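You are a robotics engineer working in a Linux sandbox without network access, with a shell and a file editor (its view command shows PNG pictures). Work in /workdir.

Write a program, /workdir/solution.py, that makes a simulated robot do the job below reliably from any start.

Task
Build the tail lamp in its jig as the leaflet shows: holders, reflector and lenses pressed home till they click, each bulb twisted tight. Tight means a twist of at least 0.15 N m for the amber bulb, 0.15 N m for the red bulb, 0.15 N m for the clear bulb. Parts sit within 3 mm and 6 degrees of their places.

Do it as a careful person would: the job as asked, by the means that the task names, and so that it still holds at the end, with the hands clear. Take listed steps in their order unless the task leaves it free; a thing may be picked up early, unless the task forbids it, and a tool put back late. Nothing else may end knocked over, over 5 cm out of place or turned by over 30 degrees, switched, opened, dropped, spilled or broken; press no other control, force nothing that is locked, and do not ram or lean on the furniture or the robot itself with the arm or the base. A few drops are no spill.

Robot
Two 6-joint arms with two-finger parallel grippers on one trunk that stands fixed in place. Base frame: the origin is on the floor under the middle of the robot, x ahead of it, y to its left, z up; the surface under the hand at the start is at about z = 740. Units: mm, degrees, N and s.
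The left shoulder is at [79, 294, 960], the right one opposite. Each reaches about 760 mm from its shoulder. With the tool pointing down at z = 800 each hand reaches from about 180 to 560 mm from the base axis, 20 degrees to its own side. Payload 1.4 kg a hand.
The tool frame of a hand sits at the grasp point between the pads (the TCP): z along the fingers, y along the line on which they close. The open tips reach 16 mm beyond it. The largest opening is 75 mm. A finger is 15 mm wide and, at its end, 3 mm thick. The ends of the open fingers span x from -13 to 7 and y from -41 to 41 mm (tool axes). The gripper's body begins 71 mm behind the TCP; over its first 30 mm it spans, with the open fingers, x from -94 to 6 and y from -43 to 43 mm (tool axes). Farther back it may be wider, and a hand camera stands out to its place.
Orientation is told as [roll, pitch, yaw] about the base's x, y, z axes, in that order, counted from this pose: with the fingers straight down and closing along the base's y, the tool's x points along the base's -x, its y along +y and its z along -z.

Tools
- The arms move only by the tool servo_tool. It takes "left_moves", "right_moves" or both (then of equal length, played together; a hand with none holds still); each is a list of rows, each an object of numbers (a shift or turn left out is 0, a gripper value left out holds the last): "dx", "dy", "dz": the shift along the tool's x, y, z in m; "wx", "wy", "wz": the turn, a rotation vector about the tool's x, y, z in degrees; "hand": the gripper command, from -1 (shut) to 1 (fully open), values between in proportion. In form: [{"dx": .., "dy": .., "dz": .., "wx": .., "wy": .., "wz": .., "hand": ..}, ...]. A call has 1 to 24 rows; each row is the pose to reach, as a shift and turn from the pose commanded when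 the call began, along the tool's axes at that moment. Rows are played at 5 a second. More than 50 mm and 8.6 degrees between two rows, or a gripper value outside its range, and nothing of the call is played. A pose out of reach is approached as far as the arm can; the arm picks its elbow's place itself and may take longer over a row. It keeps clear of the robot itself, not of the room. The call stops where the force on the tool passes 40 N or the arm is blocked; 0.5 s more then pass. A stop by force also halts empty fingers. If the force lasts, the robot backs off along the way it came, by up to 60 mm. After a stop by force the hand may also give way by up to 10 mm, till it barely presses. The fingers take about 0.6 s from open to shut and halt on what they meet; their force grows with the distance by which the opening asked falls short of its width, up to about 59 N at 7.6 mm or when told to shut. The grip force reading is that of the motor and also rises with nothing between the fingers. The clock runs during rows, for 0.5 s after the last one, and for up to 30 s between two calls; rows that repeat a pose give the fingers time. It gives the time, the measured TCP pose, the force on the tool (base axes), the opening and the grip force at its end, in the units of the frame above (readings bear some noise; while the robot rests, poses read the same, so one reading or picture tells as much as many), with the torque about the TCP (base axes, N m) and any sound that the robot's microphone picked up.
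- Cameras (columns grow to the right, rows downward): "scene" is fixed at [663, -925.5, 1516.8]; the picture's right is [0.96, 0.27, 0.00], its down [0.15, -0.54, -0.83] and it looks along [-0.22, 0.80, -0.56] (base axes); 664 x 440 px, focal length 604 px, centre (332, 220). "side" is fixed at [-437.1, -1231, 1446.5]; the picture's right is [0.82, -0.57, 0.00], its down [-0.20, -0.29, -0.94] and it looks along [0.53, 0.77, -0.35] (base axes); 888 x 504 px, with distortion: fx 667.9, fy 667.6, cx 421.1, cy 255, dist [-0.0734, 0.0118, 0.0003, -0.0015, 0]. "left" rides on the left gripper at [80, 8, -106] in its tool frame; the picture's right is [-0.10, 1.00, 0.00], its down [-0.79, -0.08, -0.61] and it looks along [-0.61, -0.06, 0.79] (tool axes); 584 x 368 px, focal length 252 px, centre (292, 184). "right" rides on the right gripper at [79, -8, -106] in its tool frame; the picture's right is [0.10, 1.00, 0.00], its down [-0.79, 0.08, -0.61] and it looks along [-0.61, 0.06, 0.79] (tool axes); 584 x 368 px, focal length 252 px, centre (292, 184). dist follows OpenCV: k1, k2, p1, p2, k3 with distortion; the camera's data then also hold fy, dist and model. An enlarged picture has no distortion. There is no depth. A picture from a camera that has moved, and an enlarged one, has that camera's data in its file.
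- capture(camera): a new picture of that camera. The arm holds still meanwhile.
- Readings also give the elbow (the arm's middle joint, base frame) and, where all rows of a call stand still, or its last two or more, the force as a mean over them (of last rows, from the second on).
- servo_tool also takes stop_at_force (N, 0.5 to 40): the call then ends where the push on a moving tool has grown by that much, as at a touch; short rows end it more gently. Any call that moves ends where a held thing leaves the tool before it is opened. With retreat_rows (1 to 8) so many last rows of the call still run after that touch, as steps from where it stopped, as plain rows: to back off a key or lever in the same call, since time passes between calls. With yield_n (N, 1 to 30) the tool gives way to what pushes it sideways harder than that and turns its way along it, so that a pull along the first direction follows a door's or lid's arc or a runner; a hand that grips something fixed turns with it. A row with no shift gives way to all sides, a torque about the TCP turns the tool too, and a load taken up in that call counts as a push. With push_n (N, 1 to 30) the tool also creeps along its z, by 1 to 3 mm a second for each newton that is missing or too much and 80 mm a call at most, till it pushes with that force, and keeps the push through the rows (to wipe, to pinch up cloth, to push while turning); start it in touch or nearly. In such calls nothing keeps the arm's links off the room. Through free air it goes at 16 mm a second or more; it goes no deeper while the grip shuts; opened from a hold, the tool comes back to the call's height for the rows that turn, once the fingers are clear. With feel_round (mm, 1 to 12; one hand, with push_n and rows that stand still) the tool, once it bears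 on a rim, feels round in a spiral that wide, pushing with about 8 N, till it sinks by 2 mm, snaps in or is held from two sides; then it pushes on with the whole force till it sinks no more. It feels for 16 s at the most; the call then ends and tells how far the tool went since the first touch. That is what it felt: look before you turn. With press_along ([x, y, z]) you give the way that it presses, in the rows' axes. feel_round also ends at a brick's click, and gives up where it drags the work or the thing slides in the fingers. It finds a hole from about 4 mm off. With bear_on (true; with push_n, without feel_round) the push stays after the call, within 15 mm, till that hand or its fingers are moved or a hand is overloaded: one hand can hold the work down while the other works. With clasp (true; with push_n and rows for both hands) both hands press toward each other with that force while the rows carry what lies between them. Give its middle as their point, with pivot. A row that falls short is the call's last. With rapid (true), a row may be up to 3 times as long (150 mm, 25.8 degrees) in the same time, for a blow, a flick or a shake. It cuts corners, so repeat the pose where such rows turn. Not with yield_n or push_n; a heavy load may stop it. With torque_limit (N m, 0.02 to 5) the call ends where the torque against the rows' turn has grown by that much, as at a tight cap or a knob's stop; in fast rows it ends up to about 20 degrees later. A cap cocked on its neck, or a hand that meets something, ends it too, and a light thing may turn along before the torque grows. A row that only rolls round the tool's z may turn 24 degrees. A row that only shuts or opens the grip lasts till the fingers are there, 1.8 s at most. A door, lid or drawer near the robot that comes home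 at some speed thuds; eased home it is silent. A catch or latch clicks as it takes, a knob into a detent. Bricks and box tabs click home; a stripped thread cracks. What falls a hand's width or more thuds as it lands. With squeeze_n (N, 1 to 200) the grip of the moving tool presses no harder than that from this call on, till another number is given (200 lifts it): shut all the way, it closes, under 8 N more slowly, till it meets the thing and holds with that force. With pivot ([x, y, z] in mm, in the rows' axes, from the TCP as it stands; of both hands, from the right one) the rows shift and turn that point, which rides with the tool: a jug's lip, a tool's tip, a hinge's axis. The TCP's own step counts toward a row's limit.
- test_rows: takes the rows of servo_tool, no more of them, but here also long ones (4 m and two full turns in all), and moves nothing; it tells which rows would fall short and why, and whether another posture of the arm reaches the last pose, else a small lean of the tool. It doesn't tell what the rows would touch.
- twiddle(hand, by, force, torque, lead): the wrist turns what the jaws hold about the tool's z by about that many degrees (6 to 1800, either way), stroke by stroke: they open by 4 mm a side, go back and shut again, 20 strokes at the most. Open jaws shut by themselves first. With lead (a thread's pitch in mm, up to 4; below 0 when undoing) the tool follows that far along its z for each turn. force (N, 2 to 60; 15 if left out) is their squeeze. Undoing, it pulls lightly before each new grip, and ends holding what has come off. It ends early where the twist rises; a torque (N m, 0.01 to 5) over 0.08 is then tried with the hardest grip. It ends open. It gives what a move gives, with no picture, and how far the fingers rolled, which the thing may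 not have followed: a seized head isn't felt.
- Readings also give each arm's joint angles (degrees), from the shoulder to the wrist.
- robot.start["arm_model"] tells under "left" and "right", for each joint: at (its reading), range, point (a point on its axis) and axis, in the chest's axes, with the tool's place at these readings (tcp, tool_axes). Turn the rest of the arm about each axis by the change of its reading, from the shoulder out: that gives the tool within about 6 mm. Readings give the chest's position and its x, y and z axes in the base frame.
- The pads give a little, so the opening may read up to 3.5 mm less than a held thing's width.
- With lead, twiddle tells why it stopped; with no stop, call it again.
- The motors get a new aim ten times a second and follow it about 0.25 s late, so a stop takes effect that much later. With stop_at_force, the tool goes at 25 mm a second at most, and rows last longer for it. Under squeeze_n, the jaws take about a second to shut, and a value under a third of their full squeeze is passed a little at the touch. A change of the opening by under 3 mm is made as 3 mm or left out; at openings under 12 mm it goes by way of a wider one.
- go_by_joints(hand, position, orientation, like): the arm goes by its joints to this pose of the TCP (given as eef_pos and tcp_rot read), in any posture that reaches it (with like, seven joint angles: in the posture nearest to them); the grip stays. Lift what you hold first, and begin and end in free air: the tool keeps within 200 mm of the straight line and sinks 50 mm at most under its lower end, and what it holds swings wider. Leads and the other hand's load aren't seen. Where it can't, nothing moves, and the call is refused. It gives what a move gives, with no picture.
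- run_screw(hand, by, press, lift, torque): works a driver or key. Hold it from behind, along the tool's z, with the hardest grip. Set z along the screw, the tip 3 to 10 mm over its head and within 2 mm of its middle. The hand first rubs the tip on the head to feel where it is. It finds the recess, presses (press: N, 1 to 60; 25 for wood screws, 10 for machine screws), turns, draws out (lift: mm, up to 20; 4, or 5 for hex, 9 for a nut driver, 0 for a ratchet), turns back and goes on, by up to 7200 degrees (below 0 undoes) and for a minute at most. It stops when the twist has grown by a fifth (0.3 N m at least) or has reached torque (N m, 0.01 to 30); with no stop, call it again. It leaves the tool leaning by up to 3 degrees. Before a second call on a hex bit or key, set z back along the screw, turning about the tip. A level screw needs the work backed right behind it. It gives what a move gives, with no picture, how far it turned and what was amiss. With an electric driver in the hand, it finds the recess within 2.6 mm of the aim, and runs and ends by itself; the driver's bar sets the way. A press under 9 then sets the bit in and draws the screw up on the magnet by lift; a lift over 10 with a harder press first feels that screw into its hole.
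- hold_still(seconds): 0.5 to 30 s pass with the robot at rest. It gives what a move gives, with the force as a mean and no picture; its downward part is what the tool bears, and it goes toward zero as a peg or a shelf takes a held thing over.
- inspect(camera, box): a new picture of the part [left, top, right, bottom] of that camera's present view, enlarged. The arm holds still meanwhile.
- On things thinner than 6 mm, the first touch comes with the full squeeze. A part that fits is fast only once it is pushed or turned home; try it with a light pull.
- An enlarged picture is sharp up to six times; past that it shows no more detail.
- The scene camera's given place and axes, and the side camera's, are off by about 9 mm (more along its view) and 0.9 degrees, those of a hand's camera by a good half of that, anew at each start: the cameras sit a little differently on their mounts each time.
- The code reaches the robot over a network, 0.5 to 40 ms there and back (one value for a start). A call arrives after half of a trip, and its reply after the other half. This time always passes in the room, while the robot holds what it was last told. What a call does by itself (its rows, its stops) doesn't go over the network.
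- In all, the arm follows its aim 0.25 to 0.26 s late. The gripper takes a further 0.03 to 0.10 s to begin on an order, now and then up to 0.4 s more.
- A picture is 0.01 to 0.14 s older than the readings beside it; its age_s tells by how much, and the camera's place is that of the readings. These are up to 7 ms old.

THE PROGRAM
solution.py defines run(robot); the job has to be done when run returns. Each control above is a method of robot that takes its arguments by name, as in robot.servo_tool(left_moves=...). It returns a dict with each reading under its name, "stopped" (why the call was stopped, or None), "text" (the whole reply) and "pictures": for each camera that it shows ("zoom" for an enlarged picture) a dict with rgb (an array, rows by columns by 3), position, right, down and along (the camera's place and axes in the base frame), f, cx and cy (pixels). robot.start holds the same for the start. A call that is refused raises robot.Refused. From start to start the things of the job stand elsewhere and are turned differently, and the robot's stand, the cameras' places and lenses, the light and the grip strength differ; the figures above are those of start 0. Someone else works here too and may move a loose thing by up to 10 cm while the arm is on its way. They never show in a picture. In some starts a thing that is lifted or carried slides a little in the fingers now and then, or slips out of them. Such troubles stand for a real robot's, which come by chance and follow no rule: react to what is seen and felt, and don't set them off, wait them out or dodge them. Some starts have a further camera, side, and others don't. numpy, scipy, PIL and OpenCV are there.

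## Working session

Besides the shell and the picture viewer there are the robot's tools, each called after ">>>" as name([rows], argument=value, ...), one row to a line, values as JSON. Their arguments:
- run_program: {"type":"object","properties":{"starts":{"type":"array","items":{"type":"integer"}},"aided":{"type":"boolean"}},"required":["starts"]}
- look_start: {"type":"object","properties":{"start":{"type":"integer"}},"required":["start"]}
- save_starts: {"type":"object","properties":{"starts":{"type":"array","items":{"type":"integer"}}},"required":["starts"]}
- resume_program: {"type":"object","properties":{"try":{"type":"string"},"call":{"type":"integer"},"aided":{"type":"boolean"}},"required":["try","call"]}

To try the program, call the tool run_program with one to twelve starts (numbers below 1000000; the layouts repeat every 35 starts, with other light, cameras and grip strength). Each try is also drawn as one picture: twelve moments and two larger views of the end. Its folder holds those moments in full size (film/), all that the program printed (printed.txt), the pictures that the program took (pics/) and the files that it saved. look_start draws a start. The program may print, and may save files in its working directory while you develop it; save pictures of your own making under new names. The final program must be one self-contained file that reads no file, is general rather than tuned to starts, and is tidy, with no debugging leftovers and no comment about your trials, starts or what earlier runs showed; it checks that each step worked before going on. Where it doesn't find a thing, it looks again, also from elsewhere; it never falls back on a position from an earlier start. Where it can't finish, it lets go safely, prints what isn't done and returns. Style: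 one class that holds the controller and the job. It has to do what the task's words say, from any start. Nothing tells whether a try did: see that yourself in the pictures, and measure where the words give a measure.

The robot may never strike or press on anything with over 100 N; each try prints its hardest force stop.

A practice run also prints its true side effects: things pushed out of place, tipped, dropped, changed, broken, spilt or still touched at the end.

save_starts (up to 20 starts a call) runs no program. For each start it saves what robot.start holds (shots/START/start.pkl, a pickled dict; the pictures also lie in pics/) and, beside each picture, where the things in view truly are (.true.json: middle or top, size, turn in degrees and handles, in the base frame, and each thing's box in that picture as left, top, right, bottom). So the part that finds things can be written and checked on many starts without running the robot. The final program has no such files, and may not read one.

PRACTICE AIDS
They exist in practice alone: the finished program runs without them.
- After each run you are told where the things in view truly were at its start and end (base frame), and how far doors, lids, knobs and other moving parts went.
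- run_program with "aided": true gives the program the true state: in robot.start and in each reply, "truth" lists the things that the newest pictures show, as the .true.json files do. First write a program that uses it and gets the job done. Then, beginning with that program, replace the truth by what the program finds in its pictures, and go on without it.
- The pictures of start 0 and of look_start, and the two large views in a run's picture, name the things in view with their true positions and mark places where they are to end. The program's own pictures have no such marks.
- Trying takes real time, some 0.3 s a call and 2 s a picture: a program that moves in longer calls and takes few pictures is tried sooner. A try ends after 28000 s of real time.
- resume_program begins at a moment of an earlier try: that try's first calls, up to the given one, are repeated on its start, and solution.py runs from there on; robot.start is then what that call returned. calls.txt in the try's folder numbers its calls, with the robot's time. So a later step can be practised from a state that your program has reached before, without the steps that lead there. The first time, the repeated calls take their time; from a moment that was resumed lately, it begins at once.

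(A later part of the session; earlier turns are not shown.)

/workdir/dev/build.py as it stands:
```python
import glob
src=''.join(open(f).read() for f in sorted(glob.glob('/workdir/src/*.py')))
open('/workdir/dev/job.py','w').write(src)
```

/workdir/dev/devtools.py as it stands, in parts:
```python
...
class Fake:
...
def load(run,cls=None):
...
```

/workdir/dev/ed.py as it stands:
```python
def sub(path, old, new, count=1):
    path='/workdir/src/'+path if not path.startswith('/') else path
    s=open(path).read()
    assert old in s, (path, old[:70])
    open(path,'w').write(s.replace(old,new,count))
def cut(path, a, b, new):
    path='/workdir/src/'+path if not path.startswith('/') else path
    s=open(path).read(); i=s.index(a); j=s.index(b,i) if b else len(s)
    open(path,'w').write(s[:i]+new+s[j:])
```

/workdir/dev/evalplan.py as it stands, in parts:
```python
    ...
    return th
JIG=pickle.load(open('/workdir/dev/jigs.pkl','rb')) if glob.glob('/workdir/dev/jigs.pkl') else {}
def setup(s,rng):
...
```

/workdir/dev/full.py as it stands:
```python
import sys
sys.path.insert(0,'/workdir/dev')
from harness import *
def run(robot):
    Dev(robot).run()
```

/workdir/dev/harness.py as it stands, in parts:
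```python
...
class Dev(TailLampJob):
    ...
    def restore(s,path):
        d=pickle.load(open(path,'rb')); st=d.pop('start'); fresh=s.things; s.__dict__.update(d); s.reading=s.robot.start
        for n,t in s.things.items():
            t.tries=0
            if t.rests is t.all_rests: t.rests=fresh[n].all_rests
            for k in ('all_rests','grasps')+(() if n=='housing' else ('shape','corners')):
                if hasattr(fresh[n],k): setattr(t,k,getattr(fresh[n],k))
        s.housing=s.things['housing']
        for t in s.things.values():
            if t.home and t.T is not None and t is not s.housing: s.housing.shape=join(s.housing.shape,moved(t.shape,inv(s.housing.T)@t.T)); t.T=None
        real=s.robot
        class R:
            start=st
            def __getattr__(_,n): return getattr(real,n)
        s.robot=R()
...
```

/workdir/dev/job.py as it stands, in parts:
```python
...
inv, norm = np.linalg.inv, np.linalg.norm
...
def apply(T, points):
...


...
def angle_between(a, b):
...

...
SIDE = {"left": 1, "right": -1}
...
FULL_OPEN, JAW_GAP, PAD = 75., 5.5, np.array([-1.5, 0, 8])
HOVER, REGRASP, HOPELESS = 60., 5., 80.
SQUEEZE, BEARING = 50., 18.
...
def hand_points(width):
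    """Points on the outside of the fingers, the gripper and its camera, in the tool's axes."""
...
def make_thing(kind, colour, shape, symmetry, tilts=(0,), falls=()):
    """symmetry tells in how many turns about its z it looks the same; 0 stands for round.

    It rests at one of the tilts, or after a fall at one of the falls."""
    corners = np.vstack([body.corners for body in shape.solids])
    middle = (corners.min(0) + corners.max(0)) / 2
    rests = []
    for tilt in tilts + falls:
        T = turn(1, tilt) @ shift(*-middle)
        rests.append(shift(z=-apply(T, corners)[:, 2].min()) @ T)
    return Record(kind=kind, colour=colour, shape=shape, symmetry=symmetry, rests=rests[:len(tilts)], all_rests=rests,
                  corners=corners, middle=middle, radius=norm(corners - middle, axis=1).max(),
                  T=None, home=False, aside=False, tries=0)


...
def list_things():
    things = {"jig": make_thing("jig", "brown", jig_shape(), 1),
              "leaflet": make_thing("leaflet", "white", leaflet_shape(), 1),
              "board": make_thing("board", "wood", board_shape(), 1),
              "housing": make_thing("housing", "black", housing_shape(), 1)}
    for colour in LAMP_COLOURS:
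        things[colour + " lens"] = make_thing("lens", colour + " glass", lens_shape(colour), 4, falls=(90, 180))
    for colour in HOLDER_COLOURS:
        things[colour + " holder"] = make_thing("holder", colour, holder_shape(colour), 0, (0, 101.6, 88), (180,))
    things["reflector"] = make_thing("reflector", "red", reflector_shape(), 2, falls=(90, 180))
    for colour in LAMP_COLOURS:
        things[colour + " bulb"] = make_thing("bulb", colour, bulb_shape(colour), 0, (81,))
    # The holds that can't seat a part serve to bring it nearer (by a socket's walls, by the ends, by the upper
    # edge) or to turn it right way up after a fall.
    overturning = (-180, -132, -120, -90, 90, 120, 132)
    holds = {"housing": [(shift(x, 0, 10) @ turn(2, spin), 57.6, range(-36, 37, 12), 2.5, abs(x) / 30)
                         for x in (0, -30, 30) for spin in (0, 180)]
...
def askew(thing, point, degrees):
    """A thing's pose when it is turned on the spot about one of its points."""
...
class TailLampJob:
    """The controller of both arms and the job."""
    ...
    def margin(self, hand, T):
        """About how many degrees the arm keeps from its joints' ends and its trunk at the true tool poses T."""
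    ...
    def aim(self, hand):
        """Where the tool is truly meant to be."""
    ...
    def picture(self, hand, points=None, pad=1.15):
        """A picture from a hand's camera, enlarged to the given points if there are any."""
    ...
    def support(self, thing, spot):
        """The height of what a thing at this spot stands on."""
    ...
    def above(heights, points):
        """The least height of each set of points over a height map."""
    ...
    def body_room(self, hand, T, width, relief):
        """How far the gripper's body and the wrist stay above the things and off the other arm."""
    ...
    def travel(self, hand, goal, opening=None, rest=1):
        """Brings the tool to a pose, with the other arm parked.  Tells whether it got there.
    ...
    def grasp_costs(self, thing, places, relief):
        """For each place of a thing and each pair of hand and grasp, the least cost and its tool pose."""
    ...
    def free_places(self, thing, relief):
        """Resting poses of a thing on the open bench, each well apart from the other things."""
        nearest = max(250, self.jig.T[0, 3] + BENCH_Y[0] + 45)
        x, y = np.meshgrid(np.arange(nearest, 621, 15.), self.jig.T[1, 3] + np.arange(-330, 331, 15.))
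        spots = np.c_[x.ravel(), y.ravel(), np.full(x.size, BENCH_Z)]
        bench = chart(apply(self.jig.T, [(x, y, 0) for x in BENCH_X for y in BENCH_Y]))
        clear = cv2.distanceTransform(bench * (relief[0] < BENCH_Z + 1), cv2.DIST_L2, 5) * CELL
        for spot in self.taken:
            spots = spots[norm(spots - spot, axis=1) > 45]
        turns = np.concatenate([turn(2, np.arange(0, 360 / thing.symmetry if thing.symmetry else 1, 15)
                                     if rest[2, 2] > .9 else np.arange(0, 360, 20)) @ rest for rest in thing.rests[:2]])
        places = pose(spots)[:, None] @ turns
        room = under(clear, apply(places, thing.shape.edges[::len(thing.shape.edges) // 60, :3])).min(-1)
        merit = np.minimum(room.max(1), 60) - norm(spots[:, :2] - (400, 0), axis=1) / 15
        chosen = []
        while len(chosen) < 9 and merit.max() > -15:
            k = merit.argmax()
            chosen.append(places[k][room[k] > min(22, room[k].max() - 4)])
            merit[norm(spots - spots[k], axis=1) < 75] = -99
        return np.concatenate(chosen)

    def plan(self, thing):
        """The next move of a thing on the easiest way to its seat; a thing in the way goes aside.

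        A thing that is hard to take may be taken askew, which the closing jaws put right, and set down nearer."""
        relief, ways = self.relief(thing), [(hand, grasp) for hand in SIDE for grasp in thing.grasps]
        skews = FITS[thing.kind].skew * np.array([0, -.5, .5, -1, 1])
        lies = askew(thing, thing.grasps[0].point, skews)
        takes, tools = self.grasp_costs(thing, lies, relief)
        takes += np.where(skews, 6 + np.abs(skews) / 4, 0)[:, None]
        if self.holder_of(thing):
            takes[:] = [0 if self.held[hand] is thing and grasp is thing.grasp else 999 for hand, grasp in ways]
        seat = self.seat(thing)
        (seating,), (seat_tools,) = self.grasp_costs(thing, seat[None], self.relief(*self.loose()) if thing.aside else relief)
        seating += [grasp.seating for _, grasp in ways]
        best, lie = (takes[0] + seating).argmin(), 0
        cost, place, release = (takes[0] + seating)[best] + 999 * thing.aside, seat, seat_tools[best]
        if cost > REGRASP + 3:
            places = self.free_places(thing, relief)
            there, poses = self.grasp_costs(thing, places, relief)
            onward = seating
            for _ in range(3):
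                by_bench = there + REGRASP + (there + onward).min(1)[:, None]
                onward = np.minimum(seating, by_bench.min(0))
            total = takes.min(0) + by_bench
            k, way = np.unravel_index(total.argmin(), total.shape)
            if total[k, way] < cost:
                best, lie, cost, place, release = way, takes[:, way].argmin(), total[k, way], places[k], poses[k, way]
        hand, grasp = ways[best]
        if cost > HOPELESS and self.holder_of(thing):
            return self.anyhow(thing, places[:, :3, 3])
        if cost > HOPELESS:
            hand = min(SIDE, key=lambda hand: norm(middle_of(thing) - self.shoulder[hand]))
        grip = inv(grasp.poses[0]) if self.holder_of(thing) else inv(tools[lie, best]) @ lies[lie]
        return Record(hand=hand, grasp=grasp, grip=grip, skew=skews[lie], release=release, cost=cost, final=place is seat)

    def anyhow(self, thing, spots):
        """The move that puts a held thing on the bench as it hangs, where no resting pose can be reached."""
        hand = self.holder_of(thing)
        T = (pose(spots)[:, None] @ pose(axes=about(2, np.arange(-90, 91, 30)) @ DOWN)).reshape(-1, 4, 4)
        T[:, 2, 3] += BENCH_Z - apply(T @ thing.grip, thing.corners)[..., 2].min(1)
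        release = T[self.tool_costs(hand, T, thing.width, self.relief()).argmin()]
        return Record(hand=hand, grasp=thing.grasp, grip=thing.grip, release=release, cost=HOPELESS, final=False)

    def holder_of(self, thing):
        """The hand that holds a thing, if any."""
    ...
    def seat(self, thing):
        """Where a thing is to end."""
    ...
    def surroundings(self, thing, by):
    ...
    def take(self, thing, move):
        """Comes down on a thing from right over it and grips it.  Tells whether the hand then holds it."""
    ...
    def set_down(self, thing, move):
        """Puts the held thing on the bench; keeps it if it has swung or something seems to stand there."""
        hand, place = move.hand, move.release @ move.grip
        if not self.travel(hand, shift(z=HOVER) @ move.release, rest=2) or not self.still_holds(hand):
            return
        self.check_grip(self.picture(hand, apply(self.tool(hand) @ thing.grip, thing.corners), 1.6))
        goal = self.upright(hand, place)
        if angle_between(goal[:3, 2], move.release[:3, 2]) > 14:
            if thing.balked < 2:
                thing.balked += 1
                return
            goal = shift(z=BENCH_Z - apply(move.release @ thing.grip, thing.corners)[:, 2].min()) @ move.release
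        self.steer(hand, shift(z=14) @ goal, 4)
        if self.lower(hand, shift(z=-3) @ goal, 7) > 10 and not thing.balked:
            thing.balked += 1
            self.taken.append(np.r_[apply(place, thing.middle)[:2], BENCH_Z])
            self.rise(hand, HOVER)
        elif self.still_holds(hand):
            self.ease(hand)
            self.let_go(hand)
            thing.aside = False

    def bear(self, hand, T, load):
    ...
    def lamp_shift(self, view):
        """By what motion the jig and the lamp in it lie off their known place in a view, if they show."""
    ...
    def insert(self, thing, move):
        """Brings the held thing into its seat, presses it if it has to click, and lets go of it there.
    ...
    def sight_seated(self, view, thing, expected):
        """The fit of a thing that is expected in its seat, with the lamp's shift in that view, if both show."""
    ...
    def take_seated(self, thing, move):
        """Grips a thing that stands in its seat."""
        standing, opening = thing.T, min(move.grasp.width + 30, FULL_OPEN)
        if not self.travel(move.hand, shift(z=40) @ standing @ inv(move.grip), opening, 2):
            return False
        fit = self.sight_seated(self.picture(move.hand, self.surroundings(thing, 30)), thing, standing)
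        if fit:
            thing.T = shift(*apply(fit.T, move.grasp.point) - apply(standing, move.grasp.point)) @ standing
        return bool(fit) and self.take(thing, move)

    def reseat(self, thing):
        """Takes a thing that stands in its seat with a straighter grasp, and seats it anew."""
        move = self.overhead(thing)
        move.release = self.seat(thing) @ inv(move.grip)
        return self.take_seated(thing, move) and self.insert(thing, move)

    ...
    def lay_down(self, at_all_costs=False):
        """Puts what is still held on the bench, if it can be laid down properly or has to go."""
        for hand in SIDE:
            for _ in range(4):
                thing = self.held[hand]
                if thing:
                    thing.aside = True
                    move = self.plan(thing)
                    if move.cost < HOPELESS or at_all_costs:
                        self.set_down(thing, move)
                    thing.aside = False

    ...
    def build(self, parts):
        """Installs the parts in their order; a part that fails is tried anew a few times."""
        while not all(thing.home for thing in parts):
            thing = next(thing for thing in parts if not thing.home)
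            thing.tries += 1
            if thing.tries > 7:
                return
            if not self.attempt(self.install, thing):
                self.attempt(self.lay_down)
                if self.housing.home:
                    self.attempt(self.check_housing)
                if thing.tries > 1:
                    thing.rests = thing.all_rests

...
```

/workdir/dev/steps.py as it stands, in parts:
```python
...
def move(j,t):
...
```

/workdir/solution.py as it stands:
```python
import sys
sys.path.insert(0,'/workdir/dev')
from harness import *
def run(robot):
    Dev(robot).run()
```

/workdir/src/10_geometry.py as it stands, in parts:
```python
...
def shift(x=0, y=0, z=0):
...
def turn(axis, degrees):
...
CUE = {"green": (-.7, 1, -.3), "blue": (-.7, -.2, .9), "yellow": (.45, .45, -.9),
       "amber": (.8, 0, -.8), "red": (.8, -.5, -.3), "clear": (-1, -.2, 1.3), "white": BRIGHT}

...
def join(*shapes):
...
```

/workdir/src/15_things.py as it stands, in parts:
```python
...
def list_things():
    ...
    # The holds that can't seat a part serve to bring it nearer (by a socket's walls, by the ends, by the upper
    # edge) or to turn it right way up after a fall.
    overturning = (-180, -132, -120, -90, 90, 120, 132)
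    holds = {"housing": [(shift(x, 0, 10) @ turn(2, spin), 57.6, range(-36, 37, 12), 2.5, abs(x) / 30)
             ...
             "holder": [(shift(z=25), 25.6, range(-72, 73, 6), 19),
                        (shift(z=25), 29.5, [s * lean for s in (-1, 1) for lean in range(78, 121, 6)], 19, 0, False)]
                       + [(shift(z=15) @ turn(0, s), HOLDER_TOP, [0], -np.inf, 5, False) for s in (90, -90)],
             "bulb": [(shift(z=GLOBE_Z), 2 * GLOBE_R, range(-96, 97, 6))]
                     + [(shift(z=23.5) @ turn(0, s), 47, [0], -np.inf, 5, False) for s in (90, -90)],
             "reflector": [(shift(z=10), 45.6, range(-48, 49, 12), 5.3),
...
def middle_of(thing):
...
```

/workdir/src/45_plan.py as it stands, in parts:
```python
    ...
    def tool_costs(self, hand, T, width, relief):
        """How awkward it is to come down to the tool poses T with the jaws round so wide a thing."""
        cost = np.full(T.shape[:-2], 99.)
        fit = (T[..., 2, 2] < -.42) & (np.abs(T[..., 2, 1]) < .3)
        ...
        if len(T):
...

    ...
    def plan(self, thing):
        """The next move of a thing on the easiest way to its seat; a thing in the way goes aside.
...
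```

```bash
cd /workdir/dev; python3 - <<'E'
from ed import *
sub('10_geometry.py','"clear": (-1, -.2, 1.3)','"clear": (-.85, 0, 1.3)')
sub('15_things.py','''range(-96, 97, 6))]
                     + [(shift(z=23.5) @ turn(0, s), 47,''','''range(-132, 133, 6))]
                     + [(shift(z=23.5) @ turn(0, s) @ shift(z=3), 47,''')
sub('45_plan.py','cost = np.full(T.shape[:-2], 99.)','cost = np.full(T.shape[:-2], 999.)')
E
python3 build.py; cat > /tmp/cover.py <<'E'
import sys; sys.path.insert(0,'/workdir/dev')
from evalplan import *
j=setup(1,np.random.default_rng(0))
keep={'jig'}
for n,t in j.things.items():
    if n not in keep: t.T=None
print(j.jig.T[:3,3])
for name,rest,span in [x.split(':') for x in sys.argv[1:]]:
    t=j.things[name.replace('_',' ')]; print(name,rest)
    for r in (160,200,540,570,600,630,660,680):
        row=[]
        for a in range(0,int(span),15):
            T=turn(2,a)@t.rests[int(rest)]
            t.T=shift(60+r,-300,740)@T
            m=j.plan(t); row.append(f"{min(m.cost,999):3.0f}{'s' if m.skew else ' '}{'e' if m.grasp.seating>99 else ' '}")
        print(r,''.join(row),flush=True)
    t.T=None
E
(OMP_NUM_THREADS=1 python3 /tmp/cover.py red_bulb:0:195 reflector:0:180 > /tmp/c1.txt 2>&1 & OMP_NUM_THREADS=1 python3 /tmp/cover.py blue_holder:1:195 blue_holder:0:15 red_lens:0:90 housing:0:180 > /tmp/c2.txt 2>&1; wait); cat /tmp/c1.txt /tmp/c2.txt
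```

```text
[491.5  89.7 748. ]
red_bulb 0
160   4    4    4    4    4    7   24s  21s  12   11   11   11   11  
200   4    4    4    4    4    4    4   10    9    9   10   10   10  
540  10   10   10   10   11   11   20s   4    5    9    9    9    9  
570  11   11   11   11   12   21s  24s  20s   5    9    9    9    9  
600  11   11   12   13   19   26s  37s  25    6    9    9    9    9  
630  12   13   14   17   26s  31s  43s  31s  24   12    9    9    9  
660  15   17   18   28s  31s  54 e 54 e 55 e 30s  26s  12   11   11  
680  18   19   28s  32s  78s  56 e 64se 67se 63s  30s  19   17   12  
reflector 0
160  10   10   10    9   11   11   11   11   11    9   10   10  
200   4    4    5    8    8    4    4    4    8    8    5    4  
540   3    3    3    3    3    3    3    3    3    3    3    3  
570   3    3    3    6    4    3    3    3    4    6    3    3  
600   6    6    6    7    6    6    6    6    6    7    6    6  
630   6    7   10   11   11    8    7    8   11   11   10    7  
660  10   10   11   30s  12   11   11   11   12   30s  11   10  
680  11   12   31s 999   31s  13   12   13   31s 999   31s  12  
[491.5  89.7 748. ]
blue_holder 1
160  24 e 24 e 24 e 24 e 24 e 28   35 e 36 e 34se 24 e 25 e 25 e 25 e
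200  23 e 23 e 23 e 23 e 23 e 23 e 24 e 23 e 23 e 23 e 23 e 24 e 23 e
540  24 e 24 e 24 e 25 e 25 e 25 e 34 e 18   18   18   18   18   18  
570  61se 58se 48 e 44se 26 e 34 e 34 e 34se 18   18   18   18   18  
600 999   90se 60se 49se 38 e 46se 45 e 37 e 20   18   18   18   18  
630 999  999   89se 60se 50 e 48 e 48 e 48 e 38s  18   18   18   18  
660 999  999   91se 87se 61se 57se 48 e 48 e 48 e 36   18   18   18  
680 999  999  999   90se 80 e 78 e 77se 50 e 54s  41s  24   18   18  
blue_holder 0
160   5  
200   3  
540   2  
570   2  
600   3  
630   4  
660   5  
680   6  
red_lens 0
160   8    8    8    7    8    8  
200   6    6    6    6    6    6  
540   8    8    8    8    8    8  
570   8    9   10   10   10    9  
600  10   10   10   10   10   10  
630  10   10   10   11   10   10  
660  10   10   12   20 e 12   10  
680  12   17 e 18 e 27se 18 e 17 e
housing 0
160   6    6    6    6    7   10  999   10    7    6    6    6  
200   5    5    5    5    5    5    5    4    5    5    5    5  
540   6    6    6    6    6    7   21 e  4    3    3    3    3  
570   6    6    7    8    8   21 e 21 e 21 e  4    3    3    3  
600   8    8    8    9   16   21 e 21 e 21 e 16    4    3    3  
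630   8    9   10   24 e 22 e 21 e 22 e 21 e 21 e 23 e  5    4  
660  10   11  999   25 e 24 e 24 e 23 e 23 e 23 e 24 e999    6  
680 999  999  999  999   25 e 24 e 24 e 23 e 24 e 26 e999  999  
```

```bash
cd /workdir; grep -n "yellow holder" runs/039_start12/log.txt | grep -v "refit\|= locate" | sed -n '2,60p' | cut -c1-150
```

```text
245:= left_standing yellow holder -> False #184 t242
246: plan yellow holder right lean120 cost41.9 final=False skew0 to[ 533.5 -279.5  761.6]
248: accept yellow holder True q0.66 at[ 211.6 -245.7  756.4] tilt102 err[-2.4 -2.7  1.4] ttilt102 #187
250: plan yellow holder right lean120 cost41.2 final=False skew0 to[ 533.5 -279.5  761.6]
258:= pick yellow holder -> True #194 t255
263: lower left0.4 yellow holder
266:= set_down yellow holder -> None #201 t266
267: plan yellow holder right lean-102 cost36.9 final=False skew0 to[ 533.6 -279.   761.6]
269: accept yellow holder True q0.90 at[ 536.6 -269.3  753.4] tilt102 err[ 0.6 -2.3 -1.6] ttilt102 #204
271: plan yellow holder right lean-102 cost36.8 final=False skew0 to[ 533.6 -279.   761.6]
279:= pick yellow holder -> True #211 t282
284: lower left-0.2 yellow holder
287:= set_down yellow holder -> None #218 t289
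288: plan yellow holder right lean-102 cost36.9 final=False skew0 to[ 533.6 -279.   761.6]
290: accept yellow holder True q0.91 at[ 534.8 -271.9  752.5] tilt101 err[-0.2  0.1 -2.5] ttilt102 #221
292: plan yellow holder right lean-102 cost36.8 final=False skew0 to[ 533.6 -279.   761.6]
300:= pick yellow holder -> True #228 t306
306: SLID yellow holder [-6.6 -0.6  1.1  0.2 10.6  0.8] #233
309: lower left0.9 yellow holder
312:= set_down yellow holder -> None #237 t316
313: plan yellow holder right lean-102 cost36.8 final=False skew0 to[ 533.6 -279.   761.6]
315: accept yellow holder True q0.91 at[ 527.9 -269.6  752.3] tilt101 err[-0.1 -0.6 -2.7] ttilt101 #240
317: plan yellow holder right lean-102 cost36.8 final=False skew0 to[ 533.6 -279.   761.6]
325:= pick yellow holder -> True #247 t333
330: lower left0.4 yellow holder
333:= set_down yellow holder -> None #254 t341
334: plan yellow holder right lean102 cost36.9 final=False skew0 to[ 533.  -282.   761.6]
336: accept yellow holder True q0.82 at[ 535.  -262.6  755.8] tilt77 err[-1.  -0.6 -0.2] ttilt73 #257
338: plan yellow holder right lean-42 cost3.3 final=True skew0 to[448.7 -45.3 788.3]
346:= pick yellow holder -> True #264 t358
352: lineup yellow holder est[-0.4 -1.1 40.8] tilt1 err[ 0.7 -2.1 -0.9] ttilt3 #269
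361: lineup yellow holder est[ 1.   3.  20.4] tilt1 err[ 0.1 -1.  -1.3] ttilt2 #275
365: lower left4.3 yellow holder
373:= insert yellow holder -> True #285 t387
379:= install yellow holder -> True #288 t390
```

```bash
cd /workdir; a=$(grep -n "= pick clear bulb -> True" runs/039_start22/log.txt | head -1 | cut -d: -f1); sed -n "$((a-12)),$((a+105))p" runs/039_start22/log.txt | grep -v "refit jig\|refit housing" | cut -c1-175
```

```text
  #331 t453 l10  at[266.  329.6 997. ] F[0.1 0.4 1.4] M0.02 w74.8 g0 
  #333 t456 r12  at[ 526.3 -225.9  844.5] F[-2.6 -1.4 -1.1] M0.03 w75.0 g0 
 accept clear bulb True q0.89 at[ 530.7 -227.9  748.1] tilt81 err[-1.3 -1.9 -2.9] ttilt81 #334
= locate clear bulb -> True #334 t456
 plan clear bulb right lean-84 cost9.1 final=False skew0 to[ 521.5 -132.7  760.4]
  #336 t460 r10  at[ 532.4 -235.7  818.5] F[-3.1 -0.4 -0.8] M0.01 w75.0 g0 
 refit clear bulb q0.87 found0.97 col0.90 n159 d[-0.  -1.  -0.4] rot[0.  0.2 0. ] #337 true[532.0, -226.0, 751.0] tilt81 mine[ 530.7 -228.8  747.7]
  #338 t462 r4 stop12 at[ 538.5 -233.7  787.6] F[ 0.6 -0.7  1.3] M-0.01 w36.1 g0 
  #339 t464 r7 stop10 at[ 538.2 -233.3  758.1] F[-0.2  0.3  0.7] M0.0 w36.1 g0 
 lower left1.0 None
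  #340 t464 r1 sque50.0 at[ 538.3 -233.6  757.2] F[-2.6 -0.9  0.2] M0.06 w23.7 g50 
  #341 t466 r3  at[ 539.7 -233.5  815.1] F[ 0.5  0.4 -0.5] M0.01 w23.7 g50 
= pick clear bulb -> True #341 t466
  #343 t468 r11  at[ 523.5 -130.7  820.8] F[ 0.5 -0.1  1. ] M0.01 w23.7 g50 
 refit clear bulb q0.80 found0.93 col0.86 n120 d[-0.2  1.7 -1. ] rot[-0.5 -1.   0. ] #344 true[522.0, -120.0, 814.0] tilt81 mine[ 521.8 -120.7  811.2]
  #345 t471 r5 stop12 at[ 520.9 -135.   775.8] F[-0.5  0.4  1.9] M-0.01 w23.7 g50 
  #346 t473 r5 stop7 at[ 520.6 -135.5  758.8] F[-0.6  0.6  0.8] M-0.02 w23.7 g50 
 lower left0.6 clear bulb
  #347 t473 r1 sque200 at[ 520.6 -135.6  758.8] F[-1.4 -1.2  0.3] M-0.03 w35.9 g0 
  #348 t474 r2  at[ 523.1 -134.8  802.2] F[-0.4  0.7 -0.4] M0.0 w35.9 g0 
= set_down clear bulb -> None #348 t474
 plan clear bulb right lean-54 cost4.1 final=True skew0 to[440.8  62.3 808.8]
  #350 t479 r18  at[ 507.1 -124.6  841.7] F[ 0.8  0.4 -0.1] M0.0 w74.8 g0 
 accept clear bulb True q0.85 at[ 522.1 -119.1  748.2] tilt80 err[-0.9  0.9 -2.8] ttilt81 #351
= locate clear bulb -> True #351 t479
 plan clear bulb right lean-54 cost4.0 final=True skew0 to[440.8  62.3 808.8]
  #353 t483 r18  at[ 525.3 -132.1  818.6] F[-0.4 -0.3  1.1] M0.03 w74.8 g0 
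 refit clear bulb q0.81 found0.88 col0.93 n165 d[ 1.  -2.8 -0.3] rot[-0.5 -0.  -0. ] #354 true[523.0, -120.0, 751.0] tilt81 mine[ 523.1 -121.9  747.9]
  #355 t486 r4 stop12 at[ 525.7 -133.8  787.1] F[-2.8 -1.  -0.4] M-0.04 w35.9 g0 
  #356 t488 r7 stop10 at[ 526.2 -133.6  757.5] F[0.7 0.4 0.7] M0.03 w35.9 g0 
 lower left0.2 None
  #357 t488 r1 sque50.0 at[ 527.9 -133.2  757.2] F[-2.9 -0.4  1.4] M0.0 w23.7 g50 
  #358 t490 r3  at[ 527.9 -133.1  816.3] F[ 2.1  0.8 -1.4] M-0.02 w23.7 g49 
= pick clear bulb -> True #358 t490
  #360 t495 r24  at[449.9  55.  900.4] F[2.3 2.4 0.5] M0.0 w23.7 g50 
  #361 t498 r10  at[441.9  64.1 850. ] F[ 0.5 -0.1  1.4] M0.0 w23.7 g50 
 refit clear bulb q0.46 found0.92 col0.50 n129 d[-0.2  0.2 -0.9] rot[-0.1 -0.5 -0. ] #362 true[448.0, 65.0, 838.0] tilt0 mine[449.4  63.9 836.2]
 lineup clear bulb est[-2.4  3.6 42.8] tilt0 err[-1.4  0.6 -0.4] ttilt0 #362
  #363 t499 r2 stop12 at[444.3  59.5 846.6] F[0.5 3.  0.3] M-0.05 w23.7 g50 
  #364 t501 r3 stop12 at[444.4  59.6 825.1] F[0.3 0.3 0.9] M0.01 w23.7 g50 
 refit clear bulb q0.47 found0.90 col0.52 n133 d[-0.9  0.2 -0.9] rot[-0.2 -0.  -0.2] #365 true[450.0, 60.0, 813.0] tilt0 mine[451.1  59.2 811.3]
 lineup clear bulb est[-0.5 -0.7 18. ] tilt0 err[-1.5  1.3 -0.3] ttilt0 #365
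  #366 t502 r2 stop12 at[444.3  60.9 821.5] F[-0.1  0.2  0.8] M-0.01 w23.7 g49 
  #367 t504 r5 stop10 at[447.2  61.2 817.8] F[-2.7  0.4  3.8] M0.02 w23.7 g50 stopped in row 5 (right hand): FORCE
  #368 t505 r5 stop10 at[448.1  61.4 817.8] F[-3.2 -0.5  3.9] M-0.03 w23.7 g50 stopped in row 4 (right hand): FORCE
 lower left16.3 clear bulb
  #369 t506 r2 stop12 at[443.9  59.8 822.5] F[-0.7 -0.6 -0.7] M0.0 w23.7 g50 
  #370 t507 r2  at[444.9  62.  862.9] F[ 1.   0.3 -1. ] M0.03 w23.7 g50 
= insert clear bulb -> False #370 t507
= install clear bulb -> False #370 t507
 plan clear bulb right lean-54 cost9.9 final=False skew0 to[ 522.2 -136.8  760.3]
  #372 t514 r24  at[ 524.9 -138.2  905.4] F[-2.4 -0.4 -0.3] M0.0 w23.7 g50 
  #373 t516 r7  at[ 521.5 -137.4  817.3] F[-2.5 -0.1  0.5] M0.01 w23.7 g50 
 refit clear bulb q0.90 found0.95 col0.94 n133 d[0.1 0.9 0.1] rot[-0.1  1.3 -0. ] #374 true[519.0, -124.0, 811.0] tilt81 mine[ 518.9 -124.3  808.8]
  #375 t518 r5 stop12 at[ 522.6 -136.4  775.6] F[-1.1  0.3  0.9] M0.01 w23.7 g50 
  #376 t520 r5 stop7 at[ 521.9 -136.4  757.1] F[-2.6  0.3  1.3] M0.04 w23.7 g50 
 lower left-0.1 clear bulb
  #377 t520 r1 sque200 at[ 522.2 -136.4  756.8] F[1.4 0.2 0.2] M-0.01 w35.9 g0 
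  #378 t521 r2  at[ 523.8 -136.3  800.8] F[ 0.3 -0.6 -0.8] M0.04 w35.9 g0 
= set_down clear bulb -> None #378 t521
  #380 t526 r22  at[418.4  77.1 855.7] F[-2.  -2.8  0.4] M0.01 w74.8 g0 
= sight_seated housing -> [ 0.3  0.6  0.6 -0.3  0.1  0.2] #381 t526
= check_housing  -> True #381 t526
= left_standing clear bulb -> False #381 t526
 plan clear bulb right lean-48 cost7.5 final=True skew0 to[441.9  64.2 809.5]
  #383 t530 r9  at[ 509.5 -123.7  839.7] F[ 0.2 -0.4  0.7] M0.0 w74.8 g0 
 accept clear bulb True q0.85 at[ 519.2 -123.4  748.2] tilt80 err[-1.8  0.6 -2.8] ttilt81 #384
= locate clear bulb -> True #384 t530
 plan clear bulb right lean-54 cost4.0 final=True skew0 to[441.3  62.4 808.8]
  #386 t534 r19  at[ 521.6 -136.3  818.4] F[-1.5  0.4  0.6] M0.03 w74.8 g0 
 refit clear bulb q0.79 found0.85 col0.93 n165 d[ 1.1 -2.8  0.1] rot[-0.7  0.1  0. ] #387 true[521.0, -124.0, 751.0] tilt81 mine[ 520.4 -126.2  748.3]
  #388 t536 r4 stop12 at[ 523.9 -138.8  789.1] F[-0.7  0.3  0.3] M-0.01 w35.9 g0 
  #389 t538 r7 stop10 at[ 522.6 -138.8  758. ] F[-1.9  0.5  1. ] M0.02 w35.9 g0 
 lower left0.3 None
  #390 t539 r1 sque50.0 at[ 524.2 -137.5  758.4] F[-3.5 -1.2  0.2] M-0.06 w23.7 g50 
  #391 t541 r3  at[ 523.4 -137.5  817.6] F[ 0.2  0.7 -0.2] M-0.04 w23.7 g51 
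= pick clear bulb -> True #391 t541
  #393 t546 r24  at[450.9  54.3 900.1] F[1.5 1.3 0.6] M-0.02 w23.7 g50 
  #394 t548 r6  at[442.4  63.7 849.8] F[ 0.6  0.7 -0.1] M0.02 w23.7 g51 
 refit clear bulb q0.51 found0.98 col0.52 n131 d[ 0.1  0.2 -1.6] rot[-0.2 -0.6  0. ] #395 true[449.0, 64.0, 838.0] tilt1 mine[451.4  63.6 835.7]
 lineup clear bulb est[-2.   3.1 42. ] tilt1 err[-1.   1.1 -1.2] ttilt1 #395
  #396 t549 r2 stop12 at[444.9  60.1 847.2] F[ 1.4  3.  -1.3] M-0.05 w23.7 g50 
  #397 t551 r3 stop12 at[444.1  60.4 825.7] F[-0.1  0.2  0.8] M-0.03 w23.7 g50 
 refit clear bulb q0.48 found0.92 col0.52 n132 d[-0.5  0.2 -1.6] rot[-0.2 -0.  -0.1] #398 true[452.0, 61.0, 814.0] tilt0 mine[452.1  60.1 811.5]
 lineup clear bulb est[ 0.  -0.5 18.4] tilt1 err[-2.   0.5 -0.8] ttilt0 #398
  #399 t553 r2 stop12 at[443.8  60.5 821.7] F[-0.2 -0.3  0.4] M0.01 w23.7 g50 
  #400 t554 r5 stop10 at[445.3  61.1 817.5] F[-2.8  0.7  3.2] M0.01 w23.7 g50 stopped in row 4 (right hand): FORCE
  #401 t556 r5 stop10 at[445.1  61.6 816.1] F[-4.8 -0.1  4.2] M-0.01 w23.7 g50 stopped in row 4 (right hand): FORCE
 lower left14.5 clear bulb
  #402 t557 r2 stop12 at[443.   59.  822.6] F[ 0.4  0.1 -1.5] M0.01 w23.7 g49 
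  #403 t558 r2  at[444.7  61.4 863.8] F[ 0.1 -0.5 -0.2] M-0.01 w23.7 g50 
= insert clear bulb -> False #403 t558
= install clear bulb -> False #403 t558
 plan clear bulb right lean-54 cost9.9 final=False skew0 to[ 522.2 -136.8  760.3]
  #405 t564 r24  at[ 524.8 -138.8  906.5] F[-3.2 -0.4 -0.6] M0.0 w23.7 g50 
  #406 t566 r7  at[ 522.7 -137.7  819.3] F[-0.8 -0.3  0.6] M-0.02 w23.7 g50 
 refit clear bulb q0.89 found0.95 col0.93 n134 d[-0.1  1.5 -0.1] rot[-0.2  1.3 -0.1] #407 true[520.0, -125.0, 812.0] tilt81 mine[ 520.1 -124.6  809.9]
  #408 t568 r5 stop12 at[ 521.1 -136.5  775. ] F[0.3 0.5 0.9] M0.03 w23.7 g50 
  #409 t570 r5 stop7 at[ 520.7 -136.8  757.9] F[-1.1 -0.4  0.5] M0.06 w23.7 g50 
 lower left-0.4 clear bulb
  #410 t571 r1 sque200 at[ 521.3 -136.9  757. ] F[ 0.2 -0.2  0.5] M-0.01 w35.9 g0 
  #411 t572 r2  at[ 522.5 -136.9  801.1] F[ 0.5  0.5 -1. ] M-0.01 w35.9 g0 
= set_down clear bulb -> None #411 t572
  #413 t577 r22  at[417.7  76.4 853.8] F[-2.3 -2.5 -0.4] M-0.02 w74.8 g0 
= sight_seated housing -> [ 0.3  0.7  0.5 -0.1  0.2  0.2] #414 t577
= check_housing  -> True #414 t577
= left_standing clear bulb -> False #414 t577
 plan clear bulb right lean-48 cost8.9 final=True skew0 to[442.   64.3 809.5]
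  #416 t580 r9  at[ 509.1 -124.2  842.8] F[-4.2 -1.7  0.1] M-0.02 w74.8 g0 
 accept clear bulb True q0.84 at[ 518.  -123.8  748.1] tilt80 err[-2.   0.2 -2.9] ttilt81 #417
```

```bash
cd /workdir/dev; python3 - <<'E'
from ed import *
sub('15_things.py','''                        (shift(z=25), 29.5, [s * lean for s in (-1, 1) for lean in range(78, 121, 6)], 19, 0, False)]''',
'''                        (shift(z=25), 29.5, range(-120, -77, 6), 19, 0, False),
                        (shift(z=17), 31, range(78, 151, 6), 19, 0, False)]''')
E
python3 build.py; ls ../runs/039_start12/st; cat > /tmp/loop.py <<'E'
import sys; sys.path.insert(0,'/workdir/dev')
from evalplan import *
d=pickle.load(open('/workdir/runs/039_start12/st/184.pkl','rb')); j=TailLampJob(Fake(d.pop('start'))); fresh=j.things; j.__dict__.update(d)
t=j.things['yellow holder']
if len(sys.argv)>1: t.grasps=fresh['yellow holder'].grasps
def detail(t):
    relief=j.relief(t); c,P=j.grasp_costs(t,t.T[None],relief); (s,),(S,)=j.grasp_costs(t,j.seat(t)[None],relief)
    ways=[(h,g) for h in SIDE for g in t.grasps]; s=s+[g.seating for _,g in ways]
    for k in (c[0]+s).argsort()[:4]:
        h,g=ways[k]; T=P[0,k]; pts=hand_points(min(g.width+11,75)); F=apply(T,pts[pts[:,2]>-30]); B=apply(T,pts[pts[:,2]<-30])
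        print('   ',h,g.lean,'take%.1f seat%.1f'%(c[0,k],s[k]),'tilt%.0f'%angle_between(T[:3,2],(0,0,-1)),'margin%.1f'%j.margin(h,T),'fing',np.array([j.above(relief[b],F) for b in (0,2,4,8)]),'body%.0f %.0f'%(j.above(relief[4],B),j.body_room(h,T,40,relief)))
for k in range(3):
    m=j.plan(t); print(middle_of(t),t.T[:3,2],m.hand,m.grasp.lean,round(m.cost,1),m.final); detail(t)
    if m.final: break
    t.T=m.release@m.grip
for dz in (0,-1.6,-2.5):
    T0=t.T.copy(); t.T=shift(z=dz)@T0; m=j.plan(t); print(dz,m.hand,m.grasp.lean,round(m.cost,1),m.final); detail(t); t.T=T0
E
OMP_NUM_THREADS=1 python3 /tmp/loop.py
```

```text
110.pkl
154.pkl
184.pkl
288.pkl
330.pkl
392.pkl
444.pkl
486.pkl
510.pkl
540.pkl
568.pkl
64.pkl
[ 213.6 -244.6  751.8] [-1.   0.  -0.2] right 120 41.9 False
    right 0 take999.0 seat0.0 tilt102 margin-192.9 fing [-46.3 -46.3 -46.3 -46.3] body-216 -271
    left 0 take999.0 seat0.0 tilt102 margin-170.8 fing [-46.3 -46.3 -46.3 -46.3] body-216 -234
    right -6 take999.0 seat0.0 tilt96 margin-191.1 fing [-44. -44. -44. -44.] body-206 -259
    left 6 take999.0 seat0.0 tilt108 margin-161.4 fing [-48.2 -48.2 -48.2 -48.2] body-224 -244
[ 535.  -270.9  755.6] [-0.2 -1.  -0.2] right -60 31.8 True
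    right -60 take25.7 seat6.2 tilt42 margin41.1 fing [2.3 2.3 2.3 2.3] body-2 -2
    right 42 take34.4 seat4.4 tilt60 margin16.6 fing [2.5 2.5 2.5 2.5] body-17 -17
    right 48 take18.7 seat24.2 tilt54 margin20.4 fing [2.2 2.2 2.2 2.2] body1 1
    right 54 take2.5 seat50.6 tilt48 margin23.2 fing [1.9 1.9 1.9 1.9] body15 15
0 right -60 31.8 True
    right -60 take25.7 seat6.2 tilt42 margin41.1 fing [2.3 2.3 2.3 2.3] body-2 -2
    right 42 take34.4 seat4.4 tilt60 margin16.6 fing [2.5 2.5 2.5 2.5] body-17 -17
    right 48 take18.7 seat24.2 tilt54 margin20.4 fing [2.2 2.2 2.2 2.2] body1 1
    right 54 take2.5 seat50.6 tilt48 margin23.2 fing [1.9 1.9 1.9 1.9] body15 15
-1.6 right -102 36.8 False
    right -60 take32.1 seat6.2 tilt42 margin41.1 fing [0.7 0.7 0.7 0.7] body-4 -4
    right 42 take35.5 seat4.4 tilt60 margin16.6 fing [0.9 0.9 0.9 0.9] body-18 -18
    right 48 take25.5 seat24.2 tilt54 margin20.4 fing [0.6 0.6 0.6 0.6] body-1 -1
    right 54 take7.3 seat50.6 tilt48 margin23.2 fing [0.3 0.3 0.3 0.3] body14 14
-2.5 right -102 36.8 False
    right -60 take38.6 seat6.2 tilt42 margin41.1 fing [-0.2 -0.2 -0.2 -0.2] body-5 -5
    right 42 take41.8 seat4.4 tilt60 margin16.6 fing [-0. -0. -0. -0.] body-19 -19
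    right 48 take34.0 seat24.2 tilt54 margin20.4 fing [-0.3 -0.3 -0.3 -0.3] body-2 -2
    right 54 take13.6 seat50.6 tilt48 margin23.2 fing [-0.6 -0.6 -0.6 -0.6] body13 13
```

```bash
cd /workdir/dev; python3 - <<'E'
from ed import *
sub('15_things.py','(0, 101.6, 88), (180,))','(0, 101.6, 73.1, 88), (180,))')
sub('15_things.py','T=None, home=False, aside=False, tries=0)','T=None, home=False, aside=False, tries=0, moves=0)')
sub('45_plan.py','for rest in thing.rests[:2]])','for rest in thing.rests[:3]])')
sub('45_plan.py','''        lies = askew(thing, thing.grasps[0].point, skews)
''','''        sunk = self.support(thing, middle_of(thing)) - apply(thing.T, thing.corners)[:, 2].min()
        lies = shift(z=np.clip(sunk, 0, 4)) @ askew(thing, thing.grasps[0].point, skews)
''')
sub('45_plan.py','''        if cost > REGRASP + 3:
''','''        regrasp = REGRASP * max(thing.moves, 1)
        if cost > regrasp + 3:
''')
sub('45_plan.py','by_bench = there + REGRASP +','by_bench = there + regrasp +')
sub('45_plan.py','''        if cost > HOPELESS and self.holder_of(thing):''','''        if cost > AWKWARD and self.holder_of(thing):''')
sub('45_plan.py','cost=HOPELESS, final=False)','cost=AWKWARD, final=False)')
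sub('10_geometry.py','HOVER, REGRASP, HOPELESS = 60., 5., 80.','HOVER, REGRASP, AWKWARD, HOPELESS = 60., 5., 100., 140.')
sub('80_job.py','if move.cost < HOPELESS or at_all_costs','if move.cost < AWKWARD or at_all_costs')
sub('60_handling.py','''            thing.aside = False
''','''            thing.aside, thing.moves = False, thing.moves + 1
''')
sub('80_job.py','''            thing.tries += 1
''','''            thing.tries, thing.moves = thing.tries + 1, 0
''')
cut('70_seating.py','''        """Grips a thing that stands in its seat."""''','''    def reseat''','''        """Grips a thing that stands in its seat.  Where it doesn't show time and again, the lamp tells its place."""
        standing, opening = thing.T, min(move.grasp.width + 30, FULL_OPEN)
        if not self.travel(move.hand, shift(z=40) @ standing @ inv(move.grip), opening, 2):
            return False
        view = self.picture(move.hand, self.surroundings(thing, 30))
        fit = self.sight_seated(view, thing, standing)
        off = self.lamp_shift(view) if not fit and thing.tries > 3 else None
        if not fit and off is None:
            self.failed += [self.aim(move.hand)] * 2
            return False
        seen = fit.T if fit else off @ standing
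        thing.T = shift(*apply(seen, move.grasp.point) - apply(standing, move.grasp.point)) @ standing
        return self.take(thing, move)

''')
sub('/workdir/dev/harness.py','            t.tries=0\n','            t.tries=t.moves=0\n')
sub('/workdir/dev/harness.py',"            if t.rests is t.all_rests: t.rests=fresh[n].all_rests\n","            t.rests=fresh[n].all_rests if t.rests is t.all_rests else fresh[n].rests\n")
E
python3 build.py; grep -n "HOPELESS\|AWKWARD\|999" job.py | cut -c1-170; (OMP_NUM_THREADS=1 python3 /tmp/cover.py blue_holder:1:195 > /tmp/c1.txt 2>&1 & OMP_NUM_THREADS=1 python3 /tmp/cover.py blue_holder:3:195 > /tmp/c2.txt 2>&1; wait); cat /tmp/c1.txt /tmp/c2.txt
```

```text
132:            if g > f and flat < .9998:
276:HOVER, REGRASP, AWKWARD, HOPELESS = 60., 5., 100., 140.
582:                             seating=4 * (thing.kind == "bulb" and 12 < lean < 60) if seats else 999))
1201:        cost = np.full(T.shape[:-2], 999.)
1262:            takes[:] = [0 if self.held[hand] is thing and grasp is thing.grasp else 999 for hand, grasp in ways]
1267:        cost, place, release = (takes[0] + seating)[best] + 999 * thing.aside, seat, seat_tools[best]
1281:        if cost > AWKWARD and self.holder_of(thing):
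1283:        if cost > HOPELESS:
1294:        return Record(hand=hand, grasp=thing.grasp, grip=thing.grip, release=release, cost=AWKWARD, final=False)
1774:            for grasp in (grasp for grasp in thing.grasps if abs(grasp.lean) <= 36 and grasp.seating < HOPELESS):
1850:                if move.cost > HOPELESS or not self.pick(thing, move):
1903:                    if move.cost < AWKWARD or at_all_costs:
[491.5  89.7 748. ]
blue_holder 1
160   9 e  9 e  9 e  9 e  9 e 12   15 e 14 e 14 e 12 e 15 e 15 e 15 e
200   8 e  8 e  8 e  8 e  8 e  8 e  8 e 10 e  9 e 10 e 10 e 11 e 10 e
540  11 e 11 e 11 e 12 e 13 e 13 e 13 e  9 e  9 e  9 e  8 e  8 e  8 e
570  48se 45se 35se 25se 15 e 13 e 13 e 16 e  9    9    9    9 e  9 e
600 999   77se 36se 30se 15 e 24se 26se 22s  12    9    9    9    9  
630 999  999   38se 31se 22 e 32se 35 e 34se 21s  11   10    9    9  
660 999  999   77se 74se 48se 44se 35 e 35 e 32s  20s  11   10   10  
680 999  999  999   77se 66 e 65 e 64se 37 e 45se 24s  20s  11   11  
[491.5  89.7 748. ]
blue_holder 3
160   5    5    5    5    5    6   13 e 14 e 12 e 10 e 11 e 11 e 11 e
200   5    5    5    5    5    5    5    8    8 e  9 e  9 e  9 e  9 e
540  10 e 10 e 10 e 10 e 11 e 11 e 10    5    5    6    6    6    6  
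570  11 e 11 e 11 e 12 e 12 e 12 e 12 e 10    6    6    6    6    6  
600  12 e 12 e 20 e 20 e 16 e 14 e 24se 11    6    6    6    6    6  
630 999   44se 25 e 25 e 16 e 25se 25 e 23s  11    6    6    6    6  
660 999  999   67se 39se 35se 25 e 25 e 26 e 22s  15    7    6    6  
680 999  999   69se 66se 57 e 57 e 57 e 57 e 31s  21    8    7    6  
```

```bash
cd /workdir/dev; python3 - <<'E'
from ed import *
sub('15_things.py','''(shift(z=25), 29.5, range(-120, -77, 6), 19, 0, False),
                        (shift(z=17), 31, range(78, 151, 6), 19, 0, False)]''','''(shift(z=25), 29.5, range(-114, -77, 6), 19, 0, False),
                        (shift(z=17), 31, [*range(-150, -119, 6), *range(78, 127, 6)], 19, 0, False)]''')
E
python3 build.py; OMP_NUM_THREADS=1 python3 /tmp/cover.py blue_holder:1:105; cd ..; cp dev/full.py solution.py; a=$(grep -n "passed its limit\|left the tool" runs/039_start22/log.txt | head -1 | cut -d: -f1); sed -n "$((a-28)),$((a+6))p" runs/039_start22/log.txt | grep -v "refit jig\|refit housing" | cut -c1-220
```

```text
[491.5  89.7 748. ]
blue_holder 1
160   9 e  9 e  9 e  9 e  9 e 12   15 e
200   8 e  8 e  8 e  8 e  8 e  8 e  8 e
540  11 e 11 e 11 e 11 e 13 e 13 e 13 e
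570  13 e 13 e 14 e 15 e 15 e 13 e 13 e
600  15 e 16 e 16 e 17 e 15 e 24se 26se
630  17 e 17 e 17 e 19 e 22 e 35 e 35 e
660  19 e 19 e 20 e 29se 48se 44se 35 e
680  19 e 22 e 31se 50se 54se 65 e 64se
  #535 t731 l2  at[448.7 129.2 808.6] F[ 0.4  0.5 10.8] M0.03 w55.2 g50 
  #536 t732 l2  at[448.5 129.2 807.6] F[-1.   0.6 14.3] M0.04 w55.2 g50 
  #537 t733 l2  at[447.7 128.6 805.7] F[-4.1  3.9 21.4] M-0.04 w55.2 g50 heard: snap
  #538 t734 l2  at[448.8 127.6 809.6] F[ 0.   0.  -1.1] M0.02 w55.2 g50 
  #539 t735 l1 sque200 at[449.5 128.9 809.4] F[0.6 0.3 0.5] M0.0 w62.1 g0 
  #540 t736 l2  at[452.7 128.1 852.2] F[ 0.6  0.8 -0.8] M-0.01 w62.1 g0 
= insert red lens -> True #540 t736
  #542 t740 l14  at[437.9 103.1 860. ] F[-2.2  1.7 -0.8] M-0.03 w75.0 g0 
= sight_seated housing -> [ 0.7  0.9 -0.1  0.6 -0.3  0. ] #543 t740
= check_housing  -> True #543 t740
= install red lens -> True #543 t740
= left_standing clear lens -> False #543 t740
 plan clear lens left lean-12 cost0.6 final=True skew0 to[448.8  65.4 810.8]
  #545 t743 l11  at[423.1 395.4 862.3] F[ 2.6 -0.6 -0.5] M-0.03 w75.0 g0 
 wayup q0.94 z[ 0. -0.  1.] -> q0.94 z[ 0. -0.  1.] rings0.48
 accept clear lens True q0.94 at[406.3 393.  767.5] tilt1 err[-1.7 -0.  -0.5] ttilt0 #546
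= locate clear lens -> True #546 t743
 plan clear lens left lean-12 cost0.6 final=True skew0 to[448.8  65.4 810.8]
  #548 t747 l15  at[404.9 396.5 845.1] F[ 1.3  1.3 -0.4] M0.02 w75.0 g0 
 refit clear lens q0.65 found0.98 col0.66 n296 d[ 0.9  0.5 -0.9] rot[ 0.8  0.1 -0.3] #549 true[408.0, 393.0, 768.0] tilt0 mine[407.2 393.4 766.6]
  #550 t749 l4 stop12 at[405.5 396.  813.3] F[0.  0.  0.7] M-0.01 w66.9 g0 
  #551 t751 l8 stop10 at[406.  396.1 782.9] F[0.1 0.  0.2] M0.0 w66.9 g0 
 lower left-0.7 None
  #552 t753 l1 sque50.0 at[406.4 395.9 783. ] F[0.5 1.  1.5] M0.0 w55.2 g50 
  #553 t754 l3  at[409.6 396.5 842.4] F[-0.5  0.4 -1.7] M-0.03 w55.2 g50 
= pick clear lens -> True #553 t754
  #555 t756 l16  at[466.4 250.1 913.9] F[-2.8  0.2  0.5] M0.0 w0.0 g38 stopped in row 7 (left hand): the held thing left the tool; the commanded pose is now the measured one
= insert clear lens -> False #555 t756
= install clear lens -> False #555 t756
  #557 t760 l13  at[437.8 102.7 860.7] F[-2.5  1.8 -0.4] M0.0 w75.0 g0 
= sight_seated housing -> [ 0.7  0.9 -0.   0.6 -0.4  0. ] #558 t760
```

```bash
cd /workdir; a=$(grep -n "SLID housing" runs/039_start23/log.txt | head -1 | cut -d: -f1); sed -n "$((a-14)),$((a+22))p" runs/039_start23/log.txt | cut -c1-200
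```

```text
  #73 t116 r16  at[384.4 -70.5 820.6] F[-0.8 -0.4  0.9] M0.0 w74.5 g0 
 refit housing q0.75 found0.85 col0.88 n547 d[-1.4 -0.2 -1. ] rot[-0.3  1.4 -0.1] #74 true[385.0, -64.0, 752.0] tilt0 mine[383.9 -63.6 751.9]
  #75 t118 r4 stop12 at[385.2 -68.8 789.2] F[-0.7 -0.5  0.8] M-0.01 w68.5 g0 
  #76 t120 r8 stop10 at[384.7 -68.6 760.1] F[-0.1  0.7  1.8] M-0.02 w68.5 g0 
 lower left1.1 None
  #77 t122 r1 sque50.0 at[384.9 -68.6 760. ] F[0.1 0.2 4.8] M0.01 w57.8 g55 
  #78 t123 r3  at[382.9 -69.8 819. ] F[-0.3 -0.6 -2.1] M-0.01 w57.8 g56 
= pick housing -> True #78 t123
  #80 t128 r24  at[548.4  -6.8 804.2] F[-1.2 -0.6 -1.7] M0.0 w57.8 g55 
  #81 t130 r3  at[548.5  -6.7 804.3] F[-1.2 -0.5 -1.1] M-0.03 w57.8 g55 
 refit housing q0.64 found0.68 col0.94 n383 d[-1.  -0.7 -1. ] rot[-0.3 -0.2 -0.2] #82 true[548.0, -2.0, 797.0] tilt2 mine[547.4  -1.7 795.2]
  #83 t133 r10  at[550.1  -5.8 841.3] F[ 1.   0.6 -0.9] M-0.02 w57.8 g55 
 refit housing q0.64 found0.69 col0.92 n378 d[-0.9 -0.6 -1. ] rot[-0.3 -0.2 -0.3] #84 true[549.0, -1.0, 834.0] tilt2 mine[549.4  -0.8 832.4]
 refit housing q0.69 found0.75 col0.92 n376 d[-0.  -0.2 -0. ] rot[ 0.1 -0.   0. ] #84 true[549.0, -1.0, 834.0] tilt2 mine[549.4  -3.2 832.7]
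 SLID housing [-2.9 -0.9  1.2 -0.1 -0.  -0.3] #84
 refit jig None #84 
 refit jig None #85 
 lineup None
  #86 t138 r24  at[545.4  -8.9 870.4] F[ 1.1  0.4 -2.8] M0.0 w57.8 g55 
  #87 t140 r4  at[544.5  -9.  870.8] F[ 0.   0.6 -2.2] M-0.04 w57.8 g55 
= insert housing -> False #87 t140
= install housing -> False #87 t140
 plan housing right lean-36 cost9.3 final=False skew0 to[367.8 -50.4 759.1]
  #89 t146 r24  at[536.7  -2.  874.5] F[ 3.4  2.1 -1.9] M0.05 w57.8 g54 
  #90 t151 r24  at[366.  -51.  815.5] F[ 0.4 -0.2 -0.9] M0.01 w57.8 g55 
  #91 t152 r3  at[366.  -51.  815.5] F[ 0.2 -1.1 -0.8] M0.01 w57.8 g55 
 refit housing q0.62 found0.73 col0.85 n380 d[-0.  -0.1 -0. ] rot[-0.1 -0.   0. ] #92 true[367.0, -48.0, 807.0] tilt2 mine[365.1 -48.5 806.8]
  #93 t155 r4 stop12 at[369.2 -46.  775.4] F[ 0.5  0.3 -0.8] M-0.01 w57.8 g55 
  #94 t157 r5 stop7 at[369.2 -41.1 760.6] F[ 0.  -0.8  2.6] M0.07 w57.8 g55 
 lower left3.4 housing
  #95 t158 r1 sque200 at[369.9 -40.8 760.5] F[ 0.3 -0.4  0.4] M0.07 w69.8 g0 
  #96 t159 r2  at[371.2 -40.9 804.9] F[-1.  -0.1  0.1] M0.03 w69.8 g0 
= set_down housing -> None #96 t159
= left_standing housing -> False #96 t159
= clear_jig  -> True #96 t159
 plan housing left lean-36 cost2.9 final=True skew0 to[548.8   6.5 767.1]
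  #98 t163 r15  at[ 268.8 -328.7  994. ] F[ 0.5 -0.3 -0.4] M0.03 w69.8 g0 
```

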